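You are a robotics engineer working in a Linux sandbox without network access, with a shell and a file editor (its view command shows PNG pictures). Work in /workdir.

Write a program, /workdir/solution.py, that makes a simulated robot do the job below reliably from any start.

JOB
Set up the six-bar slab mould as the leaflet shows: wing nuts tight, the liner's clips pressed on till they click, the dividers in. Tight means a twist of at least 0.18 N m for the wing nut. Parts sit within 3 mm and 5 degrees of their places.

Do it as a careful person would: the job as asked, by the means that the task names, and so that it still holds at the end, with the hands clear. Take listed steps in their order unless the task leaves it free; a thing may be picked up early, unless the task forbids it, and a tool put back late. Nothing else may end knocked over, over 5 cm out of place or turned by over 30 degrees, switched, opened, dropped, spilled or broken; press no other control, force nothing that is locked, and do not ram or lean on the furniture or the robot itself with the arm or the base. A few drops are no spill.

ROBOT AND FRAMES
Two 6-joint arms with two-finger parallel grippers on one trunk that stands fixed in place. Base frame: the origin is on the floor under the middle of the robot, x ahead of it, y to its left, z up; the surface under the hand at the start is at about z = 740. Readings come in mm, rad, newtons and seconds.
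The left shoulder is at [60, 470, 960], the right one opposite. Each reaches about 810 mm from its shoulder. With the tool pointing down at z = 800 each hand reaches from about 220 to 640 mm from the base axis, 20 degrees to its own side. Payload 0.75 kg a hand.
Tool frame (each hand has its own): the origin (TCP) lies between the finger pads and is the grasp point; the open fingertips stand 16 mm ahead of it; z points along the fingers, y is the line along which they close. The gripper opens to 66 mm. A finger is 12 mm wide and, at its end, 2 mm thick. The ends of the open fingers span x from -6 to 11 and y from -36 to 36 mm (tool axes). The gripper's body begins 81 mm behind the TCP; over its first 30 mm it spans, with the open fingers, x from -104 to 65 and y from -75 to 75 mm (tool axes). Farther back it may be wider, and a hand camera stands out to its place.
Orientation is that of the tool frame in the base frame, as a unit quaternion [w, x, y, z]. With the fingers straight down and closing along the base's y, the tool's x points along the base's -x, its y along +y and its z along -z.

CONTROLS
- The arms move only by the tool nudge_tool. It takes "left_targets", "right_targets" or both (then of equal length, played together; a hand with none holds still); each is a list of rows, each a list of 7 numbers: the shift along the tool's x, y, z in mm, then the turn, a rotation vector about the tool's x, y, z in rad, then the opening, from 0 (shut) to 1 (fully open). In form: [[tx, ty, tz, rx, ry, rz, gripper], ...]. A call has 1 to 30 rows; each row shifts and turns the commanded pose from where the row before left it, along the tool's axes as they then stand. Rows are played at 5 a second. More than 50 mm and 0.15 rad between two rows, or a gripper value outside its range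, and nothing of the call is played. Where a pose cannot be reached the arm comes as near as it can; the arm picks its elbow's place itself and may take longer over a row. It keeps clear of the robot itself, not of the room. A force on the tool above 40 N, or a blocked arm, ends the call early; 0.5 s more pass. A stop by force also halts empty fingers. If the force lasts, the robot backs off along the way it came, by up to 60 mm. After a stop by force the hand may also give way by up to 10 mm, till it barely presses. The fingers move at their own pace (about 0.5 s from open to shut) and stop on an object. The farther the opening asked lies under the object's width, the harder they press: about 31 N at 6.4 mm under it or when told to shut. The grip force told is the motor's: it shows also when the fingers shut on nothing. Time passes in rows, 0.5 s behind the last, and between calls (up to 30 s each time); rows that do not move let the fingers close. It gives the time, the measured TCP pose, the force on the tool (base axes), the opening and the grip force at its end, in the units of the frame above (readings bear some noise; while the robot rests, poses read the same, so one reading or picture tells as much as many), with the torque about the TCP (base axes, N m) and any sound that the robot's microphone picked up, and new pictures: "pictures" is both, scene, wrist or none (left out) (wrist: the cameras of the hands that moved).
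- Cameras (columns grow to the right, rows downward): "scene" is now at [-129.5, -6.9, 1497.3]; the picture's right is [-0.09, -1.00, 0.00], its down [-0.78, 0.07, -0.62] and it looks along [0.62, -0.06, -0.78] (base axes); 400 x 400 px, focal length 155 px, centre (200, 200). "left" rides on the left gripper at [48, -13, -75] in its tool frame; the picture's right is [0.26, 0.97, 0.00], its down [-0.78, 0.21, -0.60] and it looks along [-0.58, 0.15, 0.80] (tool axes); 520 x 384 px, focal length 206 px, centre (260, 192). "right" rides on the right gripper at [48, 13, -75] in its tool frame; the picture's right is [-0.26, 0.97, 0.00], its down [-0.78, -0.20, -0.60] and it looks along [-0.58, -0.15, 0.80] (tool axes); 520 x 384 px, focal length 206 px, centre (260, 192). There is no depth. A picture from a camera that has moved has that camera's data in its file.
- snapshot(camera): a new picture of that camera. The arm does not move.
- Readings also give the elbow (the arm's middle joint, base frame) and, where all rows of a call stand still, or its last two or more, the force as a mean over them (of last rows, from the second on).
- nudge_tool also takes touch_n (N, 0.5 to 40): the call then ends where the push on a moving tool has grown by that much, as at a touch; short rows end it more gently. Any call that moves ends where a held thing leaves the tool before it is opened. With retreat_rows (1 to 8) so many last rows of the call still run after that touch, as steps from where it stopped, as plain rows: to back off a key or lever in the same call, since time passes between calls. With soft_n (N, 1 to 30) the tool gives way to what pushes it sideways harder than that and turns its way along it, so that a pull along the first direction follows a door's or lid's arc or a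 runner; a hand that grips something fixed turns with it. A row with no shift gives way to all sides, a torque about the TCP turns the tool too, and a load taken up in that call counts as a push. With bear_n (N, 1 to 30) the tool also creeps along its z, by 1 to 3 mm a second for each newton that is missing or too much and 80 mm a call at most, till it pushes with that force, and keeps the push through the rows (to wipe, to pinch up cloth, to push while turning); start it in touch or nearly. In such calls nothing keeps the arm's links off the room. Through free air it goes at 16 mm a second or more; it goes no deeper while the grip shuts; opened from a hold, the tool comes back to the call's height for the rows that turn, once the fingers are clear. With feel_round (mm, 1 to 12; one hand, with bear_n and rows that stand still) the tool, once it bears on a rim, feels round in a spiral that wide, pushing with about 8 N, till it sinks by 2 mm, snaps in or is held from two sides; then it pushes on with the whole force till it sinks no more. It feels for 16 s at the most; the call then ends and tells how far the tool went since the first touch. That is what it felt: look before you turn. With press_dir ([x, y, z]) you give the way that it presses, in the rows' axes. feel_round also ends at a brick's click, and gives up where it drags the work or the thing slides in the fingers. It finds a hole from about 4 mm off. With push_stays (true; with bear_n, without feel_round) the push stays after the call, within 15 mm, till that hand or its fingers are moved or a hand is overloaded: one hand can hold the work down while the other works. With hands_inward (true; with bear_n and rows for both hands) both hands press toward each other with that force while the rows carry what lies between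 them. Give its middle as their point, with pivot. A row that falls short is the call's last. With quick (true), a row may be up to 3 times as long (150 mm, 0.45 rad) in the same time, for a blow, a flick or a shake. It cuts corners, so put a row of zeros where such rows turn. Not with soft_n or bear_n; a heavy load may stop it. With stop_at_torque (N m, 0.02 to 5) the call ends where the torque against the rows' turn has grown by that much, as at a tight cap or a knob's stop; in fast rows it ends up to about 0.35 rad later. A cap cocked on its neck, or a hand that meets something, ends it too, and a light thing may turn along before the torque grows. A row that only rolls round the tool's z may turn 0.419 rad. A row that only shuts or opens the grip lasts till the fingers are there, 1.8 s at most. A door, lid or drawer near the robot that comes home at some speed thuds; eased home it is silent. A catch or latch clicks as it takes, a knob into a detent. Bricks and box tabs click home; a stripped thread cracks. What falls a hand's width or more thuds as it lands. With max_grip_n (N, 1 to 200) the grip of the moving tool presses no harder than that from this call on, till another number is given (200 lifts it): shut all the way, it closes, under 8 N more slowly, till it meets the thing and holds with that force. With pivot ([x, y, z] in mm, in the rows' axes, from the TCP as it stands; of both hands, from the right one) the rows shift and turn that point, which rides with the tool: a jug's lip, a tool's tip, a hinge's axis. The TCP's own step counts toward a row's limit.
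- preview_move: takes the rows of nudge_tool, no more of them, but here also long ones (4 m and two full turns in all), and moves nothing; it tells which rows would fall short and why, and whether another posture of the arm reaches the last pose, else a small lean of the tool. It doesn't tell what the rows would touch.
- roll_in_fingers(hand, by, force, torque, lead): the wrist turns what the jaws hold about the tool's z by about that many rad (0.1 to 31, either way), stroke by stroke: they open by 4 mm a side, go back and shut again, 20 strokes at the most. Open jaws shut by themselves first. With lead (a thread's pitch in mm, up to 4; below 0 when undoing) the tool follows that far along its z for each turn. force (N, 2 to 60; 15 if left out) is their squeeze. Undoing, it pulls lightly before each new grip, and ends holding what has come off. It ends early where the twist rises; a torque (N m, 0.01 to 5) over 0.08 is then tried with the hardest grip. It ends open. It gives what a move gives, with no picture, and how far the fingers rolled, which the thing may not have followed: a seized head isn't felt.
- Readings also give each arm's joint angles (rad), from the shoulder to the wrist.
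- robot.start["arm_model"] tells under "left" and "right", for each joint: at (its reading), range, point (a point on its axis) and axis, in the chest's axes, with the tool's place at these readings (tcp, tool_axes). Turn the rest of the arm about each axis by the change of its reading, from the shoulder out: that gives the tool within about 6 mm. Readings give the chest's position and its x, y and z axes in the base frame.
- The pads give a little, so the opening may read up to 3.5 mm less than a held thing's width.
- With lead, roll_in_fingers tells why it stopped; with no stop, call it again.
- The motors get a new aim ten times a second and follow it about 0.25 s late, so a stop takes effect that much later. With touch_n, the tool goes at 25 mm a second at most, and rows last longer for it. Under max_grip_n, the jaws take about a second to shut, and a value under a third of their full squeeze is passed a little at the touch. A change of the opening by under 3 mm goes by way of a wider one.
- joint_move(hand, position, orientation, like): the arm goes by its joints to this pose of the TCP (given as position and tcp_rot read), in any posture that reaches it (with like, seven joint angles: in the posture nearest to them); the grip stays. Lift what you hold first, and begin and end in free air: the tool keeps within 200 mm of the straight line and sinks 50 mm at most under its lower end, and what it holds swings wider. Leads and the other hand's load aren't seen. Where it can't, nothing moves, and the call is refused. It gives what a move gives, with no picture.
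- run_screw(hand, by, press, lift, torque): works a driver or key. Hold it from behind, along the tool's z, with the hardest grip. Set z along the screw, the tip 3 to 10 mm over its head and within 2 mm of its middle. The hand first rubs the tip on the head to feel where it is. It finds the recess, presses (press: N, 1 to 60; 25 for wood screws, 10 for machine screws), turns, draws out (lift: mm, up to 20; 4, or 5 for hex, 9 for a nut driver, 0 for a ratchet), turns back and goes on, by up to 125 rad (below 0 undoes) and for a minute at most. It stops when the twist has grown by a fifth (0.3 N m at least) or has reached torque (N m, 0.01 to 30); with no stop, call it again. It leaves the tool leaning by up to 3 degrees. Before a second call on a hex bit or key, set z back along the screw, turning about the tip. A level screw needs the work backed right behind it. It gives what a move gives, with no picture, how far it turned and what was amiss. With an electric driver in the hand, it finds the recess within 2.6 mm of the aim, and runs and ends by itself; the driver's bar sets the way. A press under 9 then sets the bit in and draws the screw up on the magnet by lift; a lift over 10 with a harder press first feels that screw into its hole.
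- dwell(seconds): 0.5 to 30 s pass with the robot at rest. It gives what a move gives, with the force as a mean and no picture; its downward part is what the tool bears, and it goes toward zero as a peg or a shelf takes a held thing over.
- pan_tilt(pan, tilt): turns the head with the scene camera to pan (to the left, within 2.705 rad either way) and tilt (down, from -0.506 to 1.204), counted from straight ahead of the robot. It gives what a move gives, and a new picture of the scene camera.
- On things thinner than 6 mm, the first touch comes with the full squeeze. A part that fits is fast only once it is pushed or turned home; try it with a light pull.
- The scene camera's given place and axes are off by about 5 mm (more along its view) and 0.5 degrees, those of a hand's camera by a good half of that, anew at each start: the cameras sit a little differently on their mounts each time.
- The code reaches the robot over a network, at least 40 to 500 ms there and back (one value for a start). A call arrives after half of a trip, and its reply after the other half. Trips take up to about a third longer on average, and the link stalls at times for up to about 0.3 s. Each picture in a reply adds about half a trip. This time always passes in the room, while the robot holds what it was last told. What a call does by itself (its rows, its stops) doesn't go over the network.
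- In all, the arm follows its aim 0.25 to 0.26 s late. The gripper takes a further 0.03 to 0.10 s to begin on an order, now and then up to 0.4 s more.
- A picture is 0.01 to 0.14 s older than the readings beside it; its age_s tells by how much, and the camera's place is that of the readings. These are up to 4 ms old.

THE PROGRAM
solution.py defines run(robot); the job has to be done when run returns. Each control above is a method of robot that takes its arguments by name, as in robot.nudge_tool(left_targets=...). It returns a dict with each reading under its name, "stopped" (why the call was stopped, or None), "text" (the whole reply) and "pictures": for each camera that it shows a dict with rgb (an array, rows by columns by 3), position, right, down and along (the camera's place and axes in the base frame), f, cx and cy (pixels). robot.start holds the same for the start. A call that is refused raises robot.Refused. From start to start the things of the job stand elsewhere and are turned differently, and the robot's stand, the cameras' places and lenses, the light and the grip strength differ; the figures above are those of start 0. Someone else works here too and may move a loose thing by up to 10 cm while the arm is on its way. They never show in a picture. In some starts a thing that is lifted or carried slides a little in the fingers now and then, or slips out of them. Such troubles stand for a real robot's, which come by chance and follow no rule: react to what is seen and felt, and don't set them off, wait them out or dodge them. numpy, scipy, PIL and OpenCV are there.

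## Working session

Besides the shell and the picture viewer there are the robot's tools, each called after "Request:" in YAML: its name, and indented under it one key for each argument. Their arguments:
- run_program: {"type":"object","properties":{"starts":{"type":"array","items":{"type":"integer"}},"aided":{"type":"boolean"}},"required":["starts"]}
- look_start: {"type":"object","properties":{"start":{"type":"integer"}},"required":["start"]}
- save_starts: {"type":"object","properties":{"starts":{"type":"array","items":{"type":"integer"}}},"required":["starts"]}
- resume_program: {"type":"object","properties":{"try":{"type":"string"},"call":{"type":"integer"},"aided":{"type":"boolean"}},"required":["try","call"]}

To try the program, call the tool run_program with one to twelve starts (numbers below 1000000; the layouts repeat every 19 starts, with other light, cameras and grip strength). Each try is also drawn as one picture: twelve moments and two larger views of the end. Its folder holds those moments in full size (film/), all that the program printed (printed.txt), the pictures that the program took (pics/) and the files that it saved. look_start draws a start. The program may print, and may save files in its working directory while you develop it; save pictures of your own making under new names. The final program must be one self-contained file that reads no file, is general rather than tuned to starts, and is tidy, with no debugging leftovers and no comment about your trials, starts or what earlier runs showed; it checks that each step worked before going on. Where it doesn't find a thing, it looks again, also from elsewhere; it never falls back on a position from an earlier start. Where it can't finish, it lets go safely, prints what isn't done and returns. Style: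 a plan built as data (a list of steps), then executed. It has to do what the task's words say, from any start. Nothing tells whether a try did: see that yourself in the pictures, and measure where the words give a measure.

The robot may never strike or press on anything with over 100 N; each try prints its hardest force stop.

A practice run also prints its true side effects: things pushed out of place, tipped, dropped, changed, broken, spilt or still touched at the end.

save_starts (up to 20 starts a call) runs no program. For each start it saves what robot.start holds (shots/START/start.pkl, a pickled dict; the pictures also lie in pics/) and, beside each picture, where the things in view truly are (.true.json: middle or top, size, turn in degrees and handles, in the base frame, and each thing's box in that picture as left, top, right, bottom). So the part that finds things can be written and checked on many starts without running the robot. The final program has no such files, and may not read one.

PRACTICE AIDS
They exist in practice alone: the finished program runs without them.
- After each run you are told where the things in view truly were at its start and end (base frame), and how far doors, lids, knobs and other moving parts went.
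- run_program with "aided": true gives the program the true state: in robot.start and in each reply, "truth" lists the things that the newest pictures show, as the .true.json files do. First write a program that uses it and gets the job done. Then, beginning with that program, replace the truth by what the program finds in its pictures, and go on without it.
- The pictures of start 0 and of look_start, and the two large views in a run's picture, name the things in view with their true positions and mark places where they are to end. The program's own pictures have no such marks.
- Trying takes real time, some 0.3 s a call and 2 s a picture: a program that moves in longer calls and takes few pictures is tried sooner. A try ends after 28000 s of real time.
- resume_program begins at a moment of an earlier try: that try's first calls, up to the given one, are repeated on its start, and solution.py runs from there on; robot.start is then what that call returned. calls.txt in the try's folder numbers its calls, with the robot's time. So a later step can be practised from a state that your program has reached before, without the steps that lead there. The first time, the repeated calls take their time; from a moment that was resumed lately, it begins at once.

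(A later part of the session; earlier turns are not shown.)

```bash
cd /workdir; cat src/d_*.py; sed -n 1,214p src/b_*.py | grep -n -i -A22 "def nut\|NUT =" | head -80
```

```text
# ---------------------------------------------------------------- one arm

FULL_OPENING = 66.0
UPPER_ARM, FOREARM, HAND_LENGTH = np.hypot(60, 300), 300.0, 200.0
JOINT_RANGE = np.array([[-1.2, 2.2], [-1.7, 1.21], [0.1, 2.9], [-2.9, 2.9], [-1.75, 2.0], [-2.98, 2.98]])
SAG = np.array([0, 2.65, 2.0, 19, 7, 0]) * 1e-3  # rad for each N m of weight
FRICTION = np.array([5, 4.7, 3.5, 1.5, 2, 6]) * 1e-3  # rad that a joint trails its command
FRICTION_BY_LOAD = np.array([0, 1, 1, 0, 0, 0]) * 1e-3
LEVER = np.array([500, 500, 400, 120, 200, 80])  # roughly how far the hand moves for one rad of each joint
FOREARM_SKIN = rod(0, 0, 42, (0, FOREARM), 'black').skin(20)


def read_camera(picture):
    axes = np.column_stack([picture[axis] for axis in ('right', 'down', 'along')])
    return frame(Rotation.from_matrix(axes).as_matrix(), picture['position'])


class Arm:
    """Kinematics of an arm, with what has been learnt about its errors."""

    def __init__(self, name, side, reply, board):
        self.name, self.side = name, side
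        self.shoulder = shift(60, 470 * side, 960)
        self.base = inverse(board) @ self.shoulder
        self.offsets, self.wobble = np.zeros(6), np.zeros(6)
        self.held, self.grasp, self.hold, self.grip = None, None, 0.0, FULL_OPENING
        self.sightings, self.tints = 0, []
        self.read(reply)
        self.mount = inverse(self.shoulder @ self.links(self.joints)[6]) @ read_camera(reply['pictures'][name])
        self.aim = None  # the joint angles of the commanded pose, while they are known
        self.drift = np.zeros(6)  # how far they have been found to stray since the last absolute move

    def links(self, joints):
        """Frames of the six joints and of the tool, from the shoulder."""
        pose, frames = np.eye(4), []
        for i, link in enumerate((0, 0, (60, 0, 300), (0, 0, FOREARM), 0, 0)):
            angle = joints[..., i]
            pose = pose @ frame(None, link) @ (turn(1, angle) if i in (1, 2, 4) else turn(2, -self.side * angle))
            frames.append(pose)
        return frames + [pose @ shift(z=HAND_LENGTH)]

    def axes(self, frames):
        """A point on each joint's axis, and its direction."""
        return (np.array([pose[:3, 3] for pose in frames[:6]]),
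                np.array([pose[:3, 1] if i in (1, 2, 4) else -self.side * pose[:3, 2] for i, pose in enumerate(frames[:6])]))

    def read(self, reply):
        """Takes the joint angles from a reply, refined by its finer reading of the tool's place."""
        joints = np.delete(reply[self.name + '_joint angles'], 2)
        frames = self.links(joints)
        origins, axes = self.axes(frames)
        jacobian = np.cross(axes, frames[6][:3, 3] - origins).T
        miss = reply[self.name + '_position'] - apply(self.shoulder, frames[6][:3, 3])
        self.joints = joints + jacobian.T @ np.linalg.solve(jacobian @ jacobian.T + 300 ** 2 * np.eye(3), miss)
        self.opening = reply[self.name + '_grip_width']
        self.twist = reply[self.name + '_ft_torque'][2]

    def tool(self, joints=None):
        joints = self.joints if joints is None else joints
        return self.base @ self.links(joints + self.offsets)[6] @ from_vector(self.wobble)

    def camera(self):
        return self.tool() @ self.mount

    def solve(self, poses, near=None):
        """Joint angles for tool poses, and how awkward they are: infinitely so out of reach."""
        poses = inverse(self.base) @ poses @ inverse(from_vector(self.wobble))
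        wrist = poses[..., :3, 3] - HAND_LENGTH * poses[..., :3, 2]
        distance, bend = norm(wrist), np.arctan2(60, 300)
        yaw = np.arctan2(wrist[..., 1], wrist[..., 0])
        shoulder = np.arctan2(norm(wrist[..., :2]), wrist[..., 2]) - bend - np.arccos(
            np.clip((UPPER_ARM ** 2 + distance ** 2 - FOREARM ** 2) / (2 * UPPER_ARM * distance), -1, 1))
        elbow = bend + np.arccos(np.clip((distance ** 2 - UPPER_ARM ** 2 - FOREARM ** 2) / (2 * UPPER_ARM * FOREARM), -1, 1))
        rest = inverse(turn(2, yaw) @ turn(1, shoulder + elbow)) @ poses
        choices = np.stack([np.stack([
            -self.side * yaw, shoulder, elbow, -self.side * np.arctan2(s * rest[..., 1, 2], s * rest[..., 0, 2]),
            s * np.arccos(np.clip(rest[..., 2, 2], -1, 1)),
            -self.side * np.arctan2(s * rest[..., 2, 1], -s * rest[..., 2, 0])], -1) for s in BOTH]) - self.offsets
        room = np.minimum(choices - JOINT_RANGE[:, 0], JOINT_RANGE[:, 1] - choices).min(-1)
        cost = (np.maximum(distance - 570, 0) / 20) ** 2 + 3 * np.exp(-(choices[..., 4] / 0.25) ** 2)
        cost = cost + 0.15 * choices[..., 3] ** 2 + 1.5 * (choices[..., 4] < 0) + np.exp(-np.maximum(room, 0) / 0.1)
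        cost = np.where((room > 0) & (distance < 603), cost, np.inf)
        flipped = np.argmin(cost if near is None else norm((choices - near)[..., :5]), axis=0) == 1
        return np.where(flipped[..., None], choices[1], choices[0]), np.where(flipped, cost[1], cost[0])

    def weight(self, joints, push=0.0):
        """Torque about each joint, in N m, of gravity and of pushing down with so many newtons."""
        frames = self.links(joints)
        point = apply(self.held.place, self.held.kind.shape.centre) if self.held else (0, 0, 16)
        masses = [(1, 0.8, (42, 0, 210)), (2, 0.75, (0, 0, 195)), (6, 0.9, (-8, 0, -110)),
                  (6, (self.held.kind.mass if self.held else 0.0) - push / 9.81, point)]
        origins, axes = self.axes(frames)
        return sum((np.cross(apply(frames[link], centre) - origins, -9.81e-3 * mass * Z) * axes).sum(1)
                   * (np.arange(6) <= link) for link, mass, centre in masses)

    def command(self, joints, before, push=0.0):
        """The command that brings the soft joints from `before` to `joints`."""
        weight = self.weight(joints, push)
        way = np.clip((joints - before) * LEVER / 0.3, -1, 1)
        return joints - SAG * weight + way * (FRICTION + FRICTION_BY_LOAD * np.abs(weight))

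    def trim(self, joints):
        """The commanded pose drifts from call to call. Learns how far, after a move to `joints` through free air."""
        change = 0.4 * (self.joints - joints)
        self.aim, self.drift = self.aim + change, self.drift + change
        if norm(change * LEVER) > 6 or norm(self.drift * LEVER) > 14:
            self.aim = None

    def shape(self, opening=None):
        return hand_shape(round(self.opening if opening is None else opening), self.side)

    def fills_jaws(self, place):
        """Whether the held part, at this pose in the tool, is as wide between the pads as the fingers stand apart."""
        points = apply(place, self.held.kind.shape.skin(2))
        between = points[(np.abs(points[:, 0]) < 7) & (points[:, 2] < 16), 1]
        return len(between) > 0 and np.ptp(between) > self.opening - 2

    def cloud(self, joints, step=12, opening=None):
        """Points on the hand, on what it holds and on the forearm."""
        points = self.shape(opening).skin(step)
        if self.held:
            points = np.vstack([points, apply(self.held.place, self.held.kind.shape.skin(step))])
        frames = self.links(joints + self.offsets)
        return np.concatenate([apply(self.base @ frames[6], points), apply(self.base @ frames[2], FOREARM_SKIN)], -2)
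148:def nut_shape():
149-    outline = ((6, 2), (12, 4.2), (17.5, 12.5), (14.6, 17.5), (11.6, 18), (9.1, 17.8), (6, 9))
150-    wings = [Solid([(s * x, y, z) for x, z in outline for y in (-1.3, 1.3)], 'steel') for s in BOTH]
151-    return Shape([rod(0, 0, 6.3, (0, 9), 'steel'), rod(0, 0, 3.1, (8, 9.05), 'hole')] + wings)
152-
153-
154-@lru_cache(maxsize=None)
155-def hand_shape(opening, side):
156-    """Fingers, gripper body, camera and wrist in the tool's axes; the camera is turned to one side."""
157-    solids = []
158-    for s in BOTH:
159-        tip, knuckle, root, foot = (
160-            (xs, (s * (opening / 2 + inner), s * (opening / 2 + outer)), z) for xs, inner, outer, z in (
161-                ((-5, 6), 0, 2.5, 16), ((-17, 19.5), 3, 23, -38), ((-24, 28), 5, 26, -58), ((-24, 24), 0, 26, -81)))
162-        solids += [taper(tip, knuckle, 'black'), taper(knuckle, root, 'black'), taper(root, foot, 'black')]
163-    camera = apply(turn(2, -0.26 * side), list(product((28, 63), (-20, 20), (-111, -72))))
164-    solids += [block((-30, 30), (-75, 75), (-111, -81), 'black'), Solid(camera, 'black'),
165-               block((-104, -30), (-24, 24), (-122, -81), 'black'), block((-36, 36), (-36, 36), (-235, -111), 'black')]
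166-    return Shape(solids, 50.0)
167-
168-
169-HALF_TURN = turn(2, np.pi)
170-
--
209:NUT = Kind('wing nut', nut_shape(), 0.01, lying=((0, 104), (1, 35)))
210-LINER = Kind('liner', liner_shape(), 0.2)
211-CLIP = Kind('clip', clip_shape(False), 0.01, lying=((0, 90), (1, 90), (0, 180)), close_up=clip_shape(True))
212-LONG_DIVIDER = Kind('long divider', divider_shape(89, (-30, 30), (0, 27)), 0.03, lying=((0, 90),))
213-SHORT_DIVIDER = Kind('short divider', divider_shape(59, (0,), (29, 56)), 0.02, lying=((0, 90),))
214-PLATES = (LONG_WALL, END_WALL, LONG_DIVIDER, SHORT_DIVIDER)
```

```bash
cd /workdir; grep -n -i "heard\|STEP\|slide\|press \|left at" runs/058_start193/log.txt | cut -c1-260 | sed -n 8,75p; grep -il "pop" runs/05*/log.txt runs/04*/log.txt; grep -h -i -o "heard:.*" runs/05*/log.txt | cut -c1-80 | sort | uniq -c | sort -rn | head -20
```

```text
71:  [179 359s] left at [[ 1. -0.8 -0.2] [ 1. -0.9 -0.6]] 0 (array([  40., -101.,   45.]), 0.0, 0)
72:STEP put in the left end wall [179 359s cpu 83 mem 414]
82:  [202 392s] left at [[ 1.5 2.6 0.3] [ 1.5 3.5 -1.2]] 0 (array([ 41., 101.,  45.]), 0.0, 0)
83:STEP put in the liner [202 392s cpu 89 mem 414]
92:  [221 427s] left at [[-0.7 0.5 -0.8] [-0.3 0.5 -0.7]] 0 (array([39.,  1., 45.]), 90.0, 0)
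93:STEP press on the far right clip [221 427s cpu 94 mem 414]
103:   !! 236 nudge_tool heard: snap
104:  [236 472s] press 9 -0.2 [[-0.3 -0. 1. ] [-0.4 -0. 0.8]] True (array([112., -63.,  75.]), 89.0, 0)
105:  [240 477s] left at [[ 0.5 0.3 -0.3] [ 0.3 0.3 -0.2]] 0 (array([112., -63.,  75.]), 89.0, 0)
106:STEP press on the far left clip [240 477s cpu 109 mem 414]
113:  [256 521s] press 9 1.1 [[-0.5 1. 0.8] [-0.4 1. 1.1]] False (array([112.,  62.,  76.]), -92.0, 3)
114:   !! 257 nudge_tool heard: snap
115:  [257 522s] press 16 1.1 [[0.2 1. 0.7] [0.2 1. 0.8]] True (array([112.,  62.,  76.]), -92.0, 3)
116:  [261 526s] left at [[0.5 1.6 0. ] [0.7 1.6 0.3]] 0 (array([112.,  63.,  75.]), -92.0, 0)
117:STEP press on the near right clip [261 526s cpu 119 mem 414]
125:  [277 572s] press 9 -0.9 [[ 2.9 -0.8 2.1] [ 2.7 -0.8 2. ]] False (array([-31., -62.,  76.]), -90.0, 7)
126:  [278 573s] press 16 -0.4 [[ 3.2 -0.2 1.6] [ 3. -0.2 1.4]] False (array([-31., -62.,  76.]), -90.0, 7)
127:  [280 576s] slide 3.0 2.5 1.1 False (array([-32., -60.,  76.]), -90.0, 7)
128:  [282 578s] slide 3.0 4.5 1.2 False (array([-32., -60.,  76.]), -90.0, 7)
129:  [284 580s] slide 3.0 6.5 1.4 False (array([-32., -60.,  76.]), -90.0, 7)
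130:  [286 583s] slide 3.0 6.5 3.3 False (array([-31., -58.,  76.]), -90.0, 7)
131:  [288 585s] slide -3.0 2.5 0.8 False (array([-32., -61.,  76.]), -90.0, 6)
132:  [290 587s] slide -3.0 2.5 -1.3 False (array([-33., -63.,  76.]), -90.0, 6)
133:   !! 291 nudge_tool heard: pop
134:  [292 589s] slide -3.0 2.5 -3.2 False (array([-33., -64.,  76.]), -90.0, 6)
135:  [294 592s] slide 5.5 2.5 -2.1 False (array([-33., -63.,  76.]), -90.0, 6)
136:  [296 594s] slide 5.5 2.5 -0.7 False (array([-32., -62.,  76.]), -90.0, 6)
137:  [298 596s] slide 5.5 2.5 0.7 False (array([-32., -61.,  76.]), -90.0, 6)
138:  [300 599s] slide 5.5 2.5 2.5 False (array([-32., -59.,  76.]), -90.0, 6)
139:  [302 601s] slide 5.5 4.5 2.9 False (array([-31., -59.,  76.]), -90.0, 6)
140:  [304 603s] slide 5.5 6.5 3.1 False (array([-31., -59.,  76.]), -90.0, 6)
141:  [306 606s] slide 5.5 8.5 3.1 False (array([-31., -58.,  76.]), -90.0, 6)
142:  [308 608s] slide 5.5 8.5 9.8 False (array([-31., -52.,  76.]), -90.0, 6)
143:  [310 610s] slide -5.5 2.5 7.8 False (array([-32., -54.,  76.]), -90.0, 6)
144:  [312 612s] slide -5.5 4.5 6.9 False (array([-33., -55.,  76.]), -90.0, 6)
145:  [314 615s] slide -5.5 4.5 4.4 False (array([-32., -57.,  76.]), -90.0, 6)
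146:  [316 617s] slide -5.5 4.5 -0.8 False (array([-32., -62.,  76.]), -90.0, 6)
147:  [318 619s] slide -5.5 4.5 -3.0 False (array([-33., -64.,  76.]), -90.0, 6)
148:  [320 622s] slide -5.5 4.5 -4.6 False (array([-34., -66.,  76.]), -90.0, 6)
149:  [322 624s] slide -5.5 6.5 -5.0 False (array([-34., -66.,  76.]), -90.0, 5)
150:  [324 626s] slide 0.0 2.5 -3.3 False (array([-33., -64.,  76.]), -90.0, 6)
151:  [326 628s] slide 0.0 2.5 -0.9 False (array([-32., -62.,  76.]), -90.0, 6)
152:  [328 631s] slide 0.0 2.5 0.4 False (array([-33., -61.,  76.]), -90.0, 6)
153:  [332 634s] left at [[-1.9 1. 1.6] [-1.7 1. 1.4]] 0 (array([-33., -61.,  76.]), -91.0, 0)
154:   !! 335 nudge_tool heard: snap
155:  [338 644s] left at [[-1.5 1.3 0.4] [-1.6 1.3 0.7]] 0 (array([-33., -61.,  75.]), -90.0, 0)
156:STEP press on the near left clip [338 644s cpu 132 mem 414]
163:   !! 352 nudge_tool heard: snap
164:  [352 681s] press 9 0.5 [[-0.9 0.5 0.7] [-0.9 0.5 0.8]] True (array([-32.,  61.,  75.]), -90.0, 1)
165:  [356 684s] left at [[-0.7 -0. -0.1] [-0.7 -0. 0.4]] 0 (array([-32.,  61.,  75.]), -90.0, 0)
166:STEP put in the long divider [356 684s cpu 143 mem 414]
175:  [379 723s] left at [[-2. -0.8 -2.3] [-0.6 -0.8 -1. ]] 1 (array([39., -1., 46.]), -90.0, 0)
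176:  [386 740s] left at [[ 0.1 -0.1 -0.2] [ 0.7 -0.1 -0.2]] 0 (array([39., -1., 46.]), -90.0, 0)
177:STEP put in the left short divider [386 740s cpu 156 mem 414]
191:STEP put in the left short divider [407 776s cpu 164 mem 414]
199:  [426 803s] left at [[ 1. -2.1 3.1] [ 1. -3.5 2.8]] 0 (array([41., 32., 46.]), 0.0, 0)
201:  [435 825s] left at [[ 1.3 1. -0. ] [ 1.3 0.9 0.2]] 0 (array([39., 33., 46.]), 0.0, 0)
203:STEP put in the right short divider [437 830s cpu 178 mem 414]
213:  [462 878s] left at [[-1.8 6.2 0.9] [-0.7 -9.9 0.7]] 0 (array([ 37., -31.,  46.]), 8.0, 0)
216:  [470 896s] left at [[ 0.2 2. 0.3] [ 0.2 -1.4 -1.2]] 0 (array([ 38., -29.,  46.]), 2.0, 0)
218:STEP check the mould [472 904s cpu 197 mem 414]
230:STEP check the mould [487 948s cpu 202 mem 414]
247:STEP check the mould [514 1014s cpu 209 mem 414]
264:STEP check the mould [541 1080s cpu 216 mem 414]
281:STEP check the mould [568 1146s cpu 223 mem 414]
runs/050_start42/log.txt
runs/054_start152/log.txt
runs/054_start169/log.txt
runs/058_start193/log.txt
runs/041_start34/log.txt
runs/042_start37/log.txt
     57 heard: snap
      3 heard: pop
      1 heard: thud, thud
      1 heard: thud
      1 heard: snap, pop
      1 heard: pop, pop
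```

```bash
cd /workdir; for r in 050_start42 054_start152 054_start169 041_start34 042_start37; do echo == $r; grep -n "heard\|STEP press\|STEP put in the l\|STEP check\|TROUBLE\|END" runs/$r/log.txt | cut -c1-150 | grep -B4 -A4 "pop"; done; sed -n 222,232p runs/058_start193/log.txt | cut -c1-200; ls runs/058_start193 | grep -v state_; cat runs/058_start193/*.txt | grep -i "clip" | grep -v "^ \|STEP\|TROUBLE" | tail -12 | cut -c1-250
```

```text
== 050_start42
352:   !! 524 nudge_tool heard: snap
355:STEP press on the near right clip [528 1165s cpu 211 mem 417]
382:   !! 582 nudge_tool heard: snap
384:STEP press on the near left clip [586 1257s cpu 224 mem 417]
412:   !! 643 nudge_tool heard: snap, pop
423:TROUBLE press on the near left clip: the clip does not go all the way down
424:STEP press on the near left clip [676 1388s cpu 239 mem 417]
428:   !! 683 nudge_tool heard: pop
429:   !! 684 nudge_tool heard: snap
432:STEP put in the long divider [688 1404s cpu 241 mem 417]
441:STEP put in the left short divider [714 1449s cpu 254 mem 417]
460:STEP check the mould [759 1534s cpu 281 mem 417]
== 054_start152
550:STEP press on the far right clip [725 1724s cpu 173 mem 410]
557:   !! 738 nudge_tool heard: snap
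560:STEP press on the far left clip [742 1767s cpu 187 mem 410]
568:   !! 757 nudge_tool heard: snap
570:   !! 758 nudge_tool heard: pop
572:   !! 763 nudge_tool heard: snap
574:STEP press on the near right clip [767 1824s cpu 197 mem 410]
583:   !! 782 nudge_tool heard: snap
586:STEP press on the near left clip [786 1871s cpu 206 mem 410]
== 054_start169
598:STEP press on the near left clip [856 1812s cpu 215 mem 417]
604:   !! 868 nudge_tool heard: snap
607:STEP put in the long divider [872 1847s cpu 223 mem 417]
616:STEP put in the left short divider [895 1886s cpu 234 mem 417]
633:   !! 933 nudge_tool heard: pop, pop
638:STEP check the mould [944 1975s cpu 254 mem 417]
651:   !! 961 nudge_tool heard: snap
653:   !! 966 nudge_tool heard: snap
658:END The mould is set up.
== 041_start34
379:TROUBLE press on the far right clip: the clip is not in its place
381:STEP press on the far right clip [653 1559s cpu 295]
383:STEP press on the far left clip [655 1565s cpu 295]
391:   !! 671 nudge_tool heard: snap
393:   !! 672 nudge_tool heard: pop
395:   !! 678 nudge_tool heard: snap
397:STEP press on the near right clip [681 1620s cpu 306]
399:TROUBLE press on the near right clip: the clip is not where it was
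401:STEP press on the near right clip [685 1634s cpu 309]
== 042_start37
501:STEP put in the liner [439 1140s cpu 145]
523:STEP press on the far right clip [455 1170s cpu 152]
545:   !! 471 nudge_tool heard: snap | stops so far: 1, the hardest at 40 N
552:STEP press on the far left clip [476 1218s cpu 164]
586:   !! 503 nudge_tool heard: pop | stops so far: 1, the hardest at 40 N
616:TROUBLE press on the far left clip: the clip does not go in
619:STEP press on the far left clip [543 1349s cpu 199]
622:TROUBLE press on the far left clip: the left arm was stopped: stopped in row 4 (left hand): the force on the tool passed its limit at 40 N (the re
633:STEP press on the far left clip [553 1372s cpu 206]
  [479 929s] review long wall 2 [0.4 1.7 0.4] 0 (array([-35.,   0.,  45.]), 90.0, 180)
  [479 929s] review end wall 3 [0.1 2.1 0.1] 0 (array([  39., -102.,   45.]), 0.0, 0)
  [479 929s] review end wall 3 [0.3 1.4 0.2] 0 (array([ 39., 102.,  45.]), 0.0, 0)
  [479 929s] review liner 3 [0. 0.5 0.2] 0 (array([38.,  1., 45.]), 90.0, 0)
  [479 929s] review long divider 3 [0. 0. 0.1] 0 (array([38.,  0., 46.]), -90.0, 0)
  [479 929s] swing [(86.10250922554985, 749, array([-0.61,  0.06,  0.77,  0.56, -0.1 , 10.98]))] (array([38., 31., 46.]), 11.0, 0)
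  [479 929s] sweep right [-13.5 6.8 83.4] [-13.4 21.5 83.4] [ 0.4 0.2 -0.9]
TROUBLE a short divider was askew
STEP check the mould [487 948s cpu 202 mem 414]
  [490 957s] review base 3 [0.6 1.3 0.3] 0 (array([40.,  0., 42.]), -90.0, 0)
  [490 957s] review long wall 3 [1. 1.5 0.2] 0 (array([113.,  -1.,  46.]), -90.0, 180)
calls.txt
film
film.png
log.txt
o
pics
plays.pkl
printed.txt
solution.py
views.pkl
```

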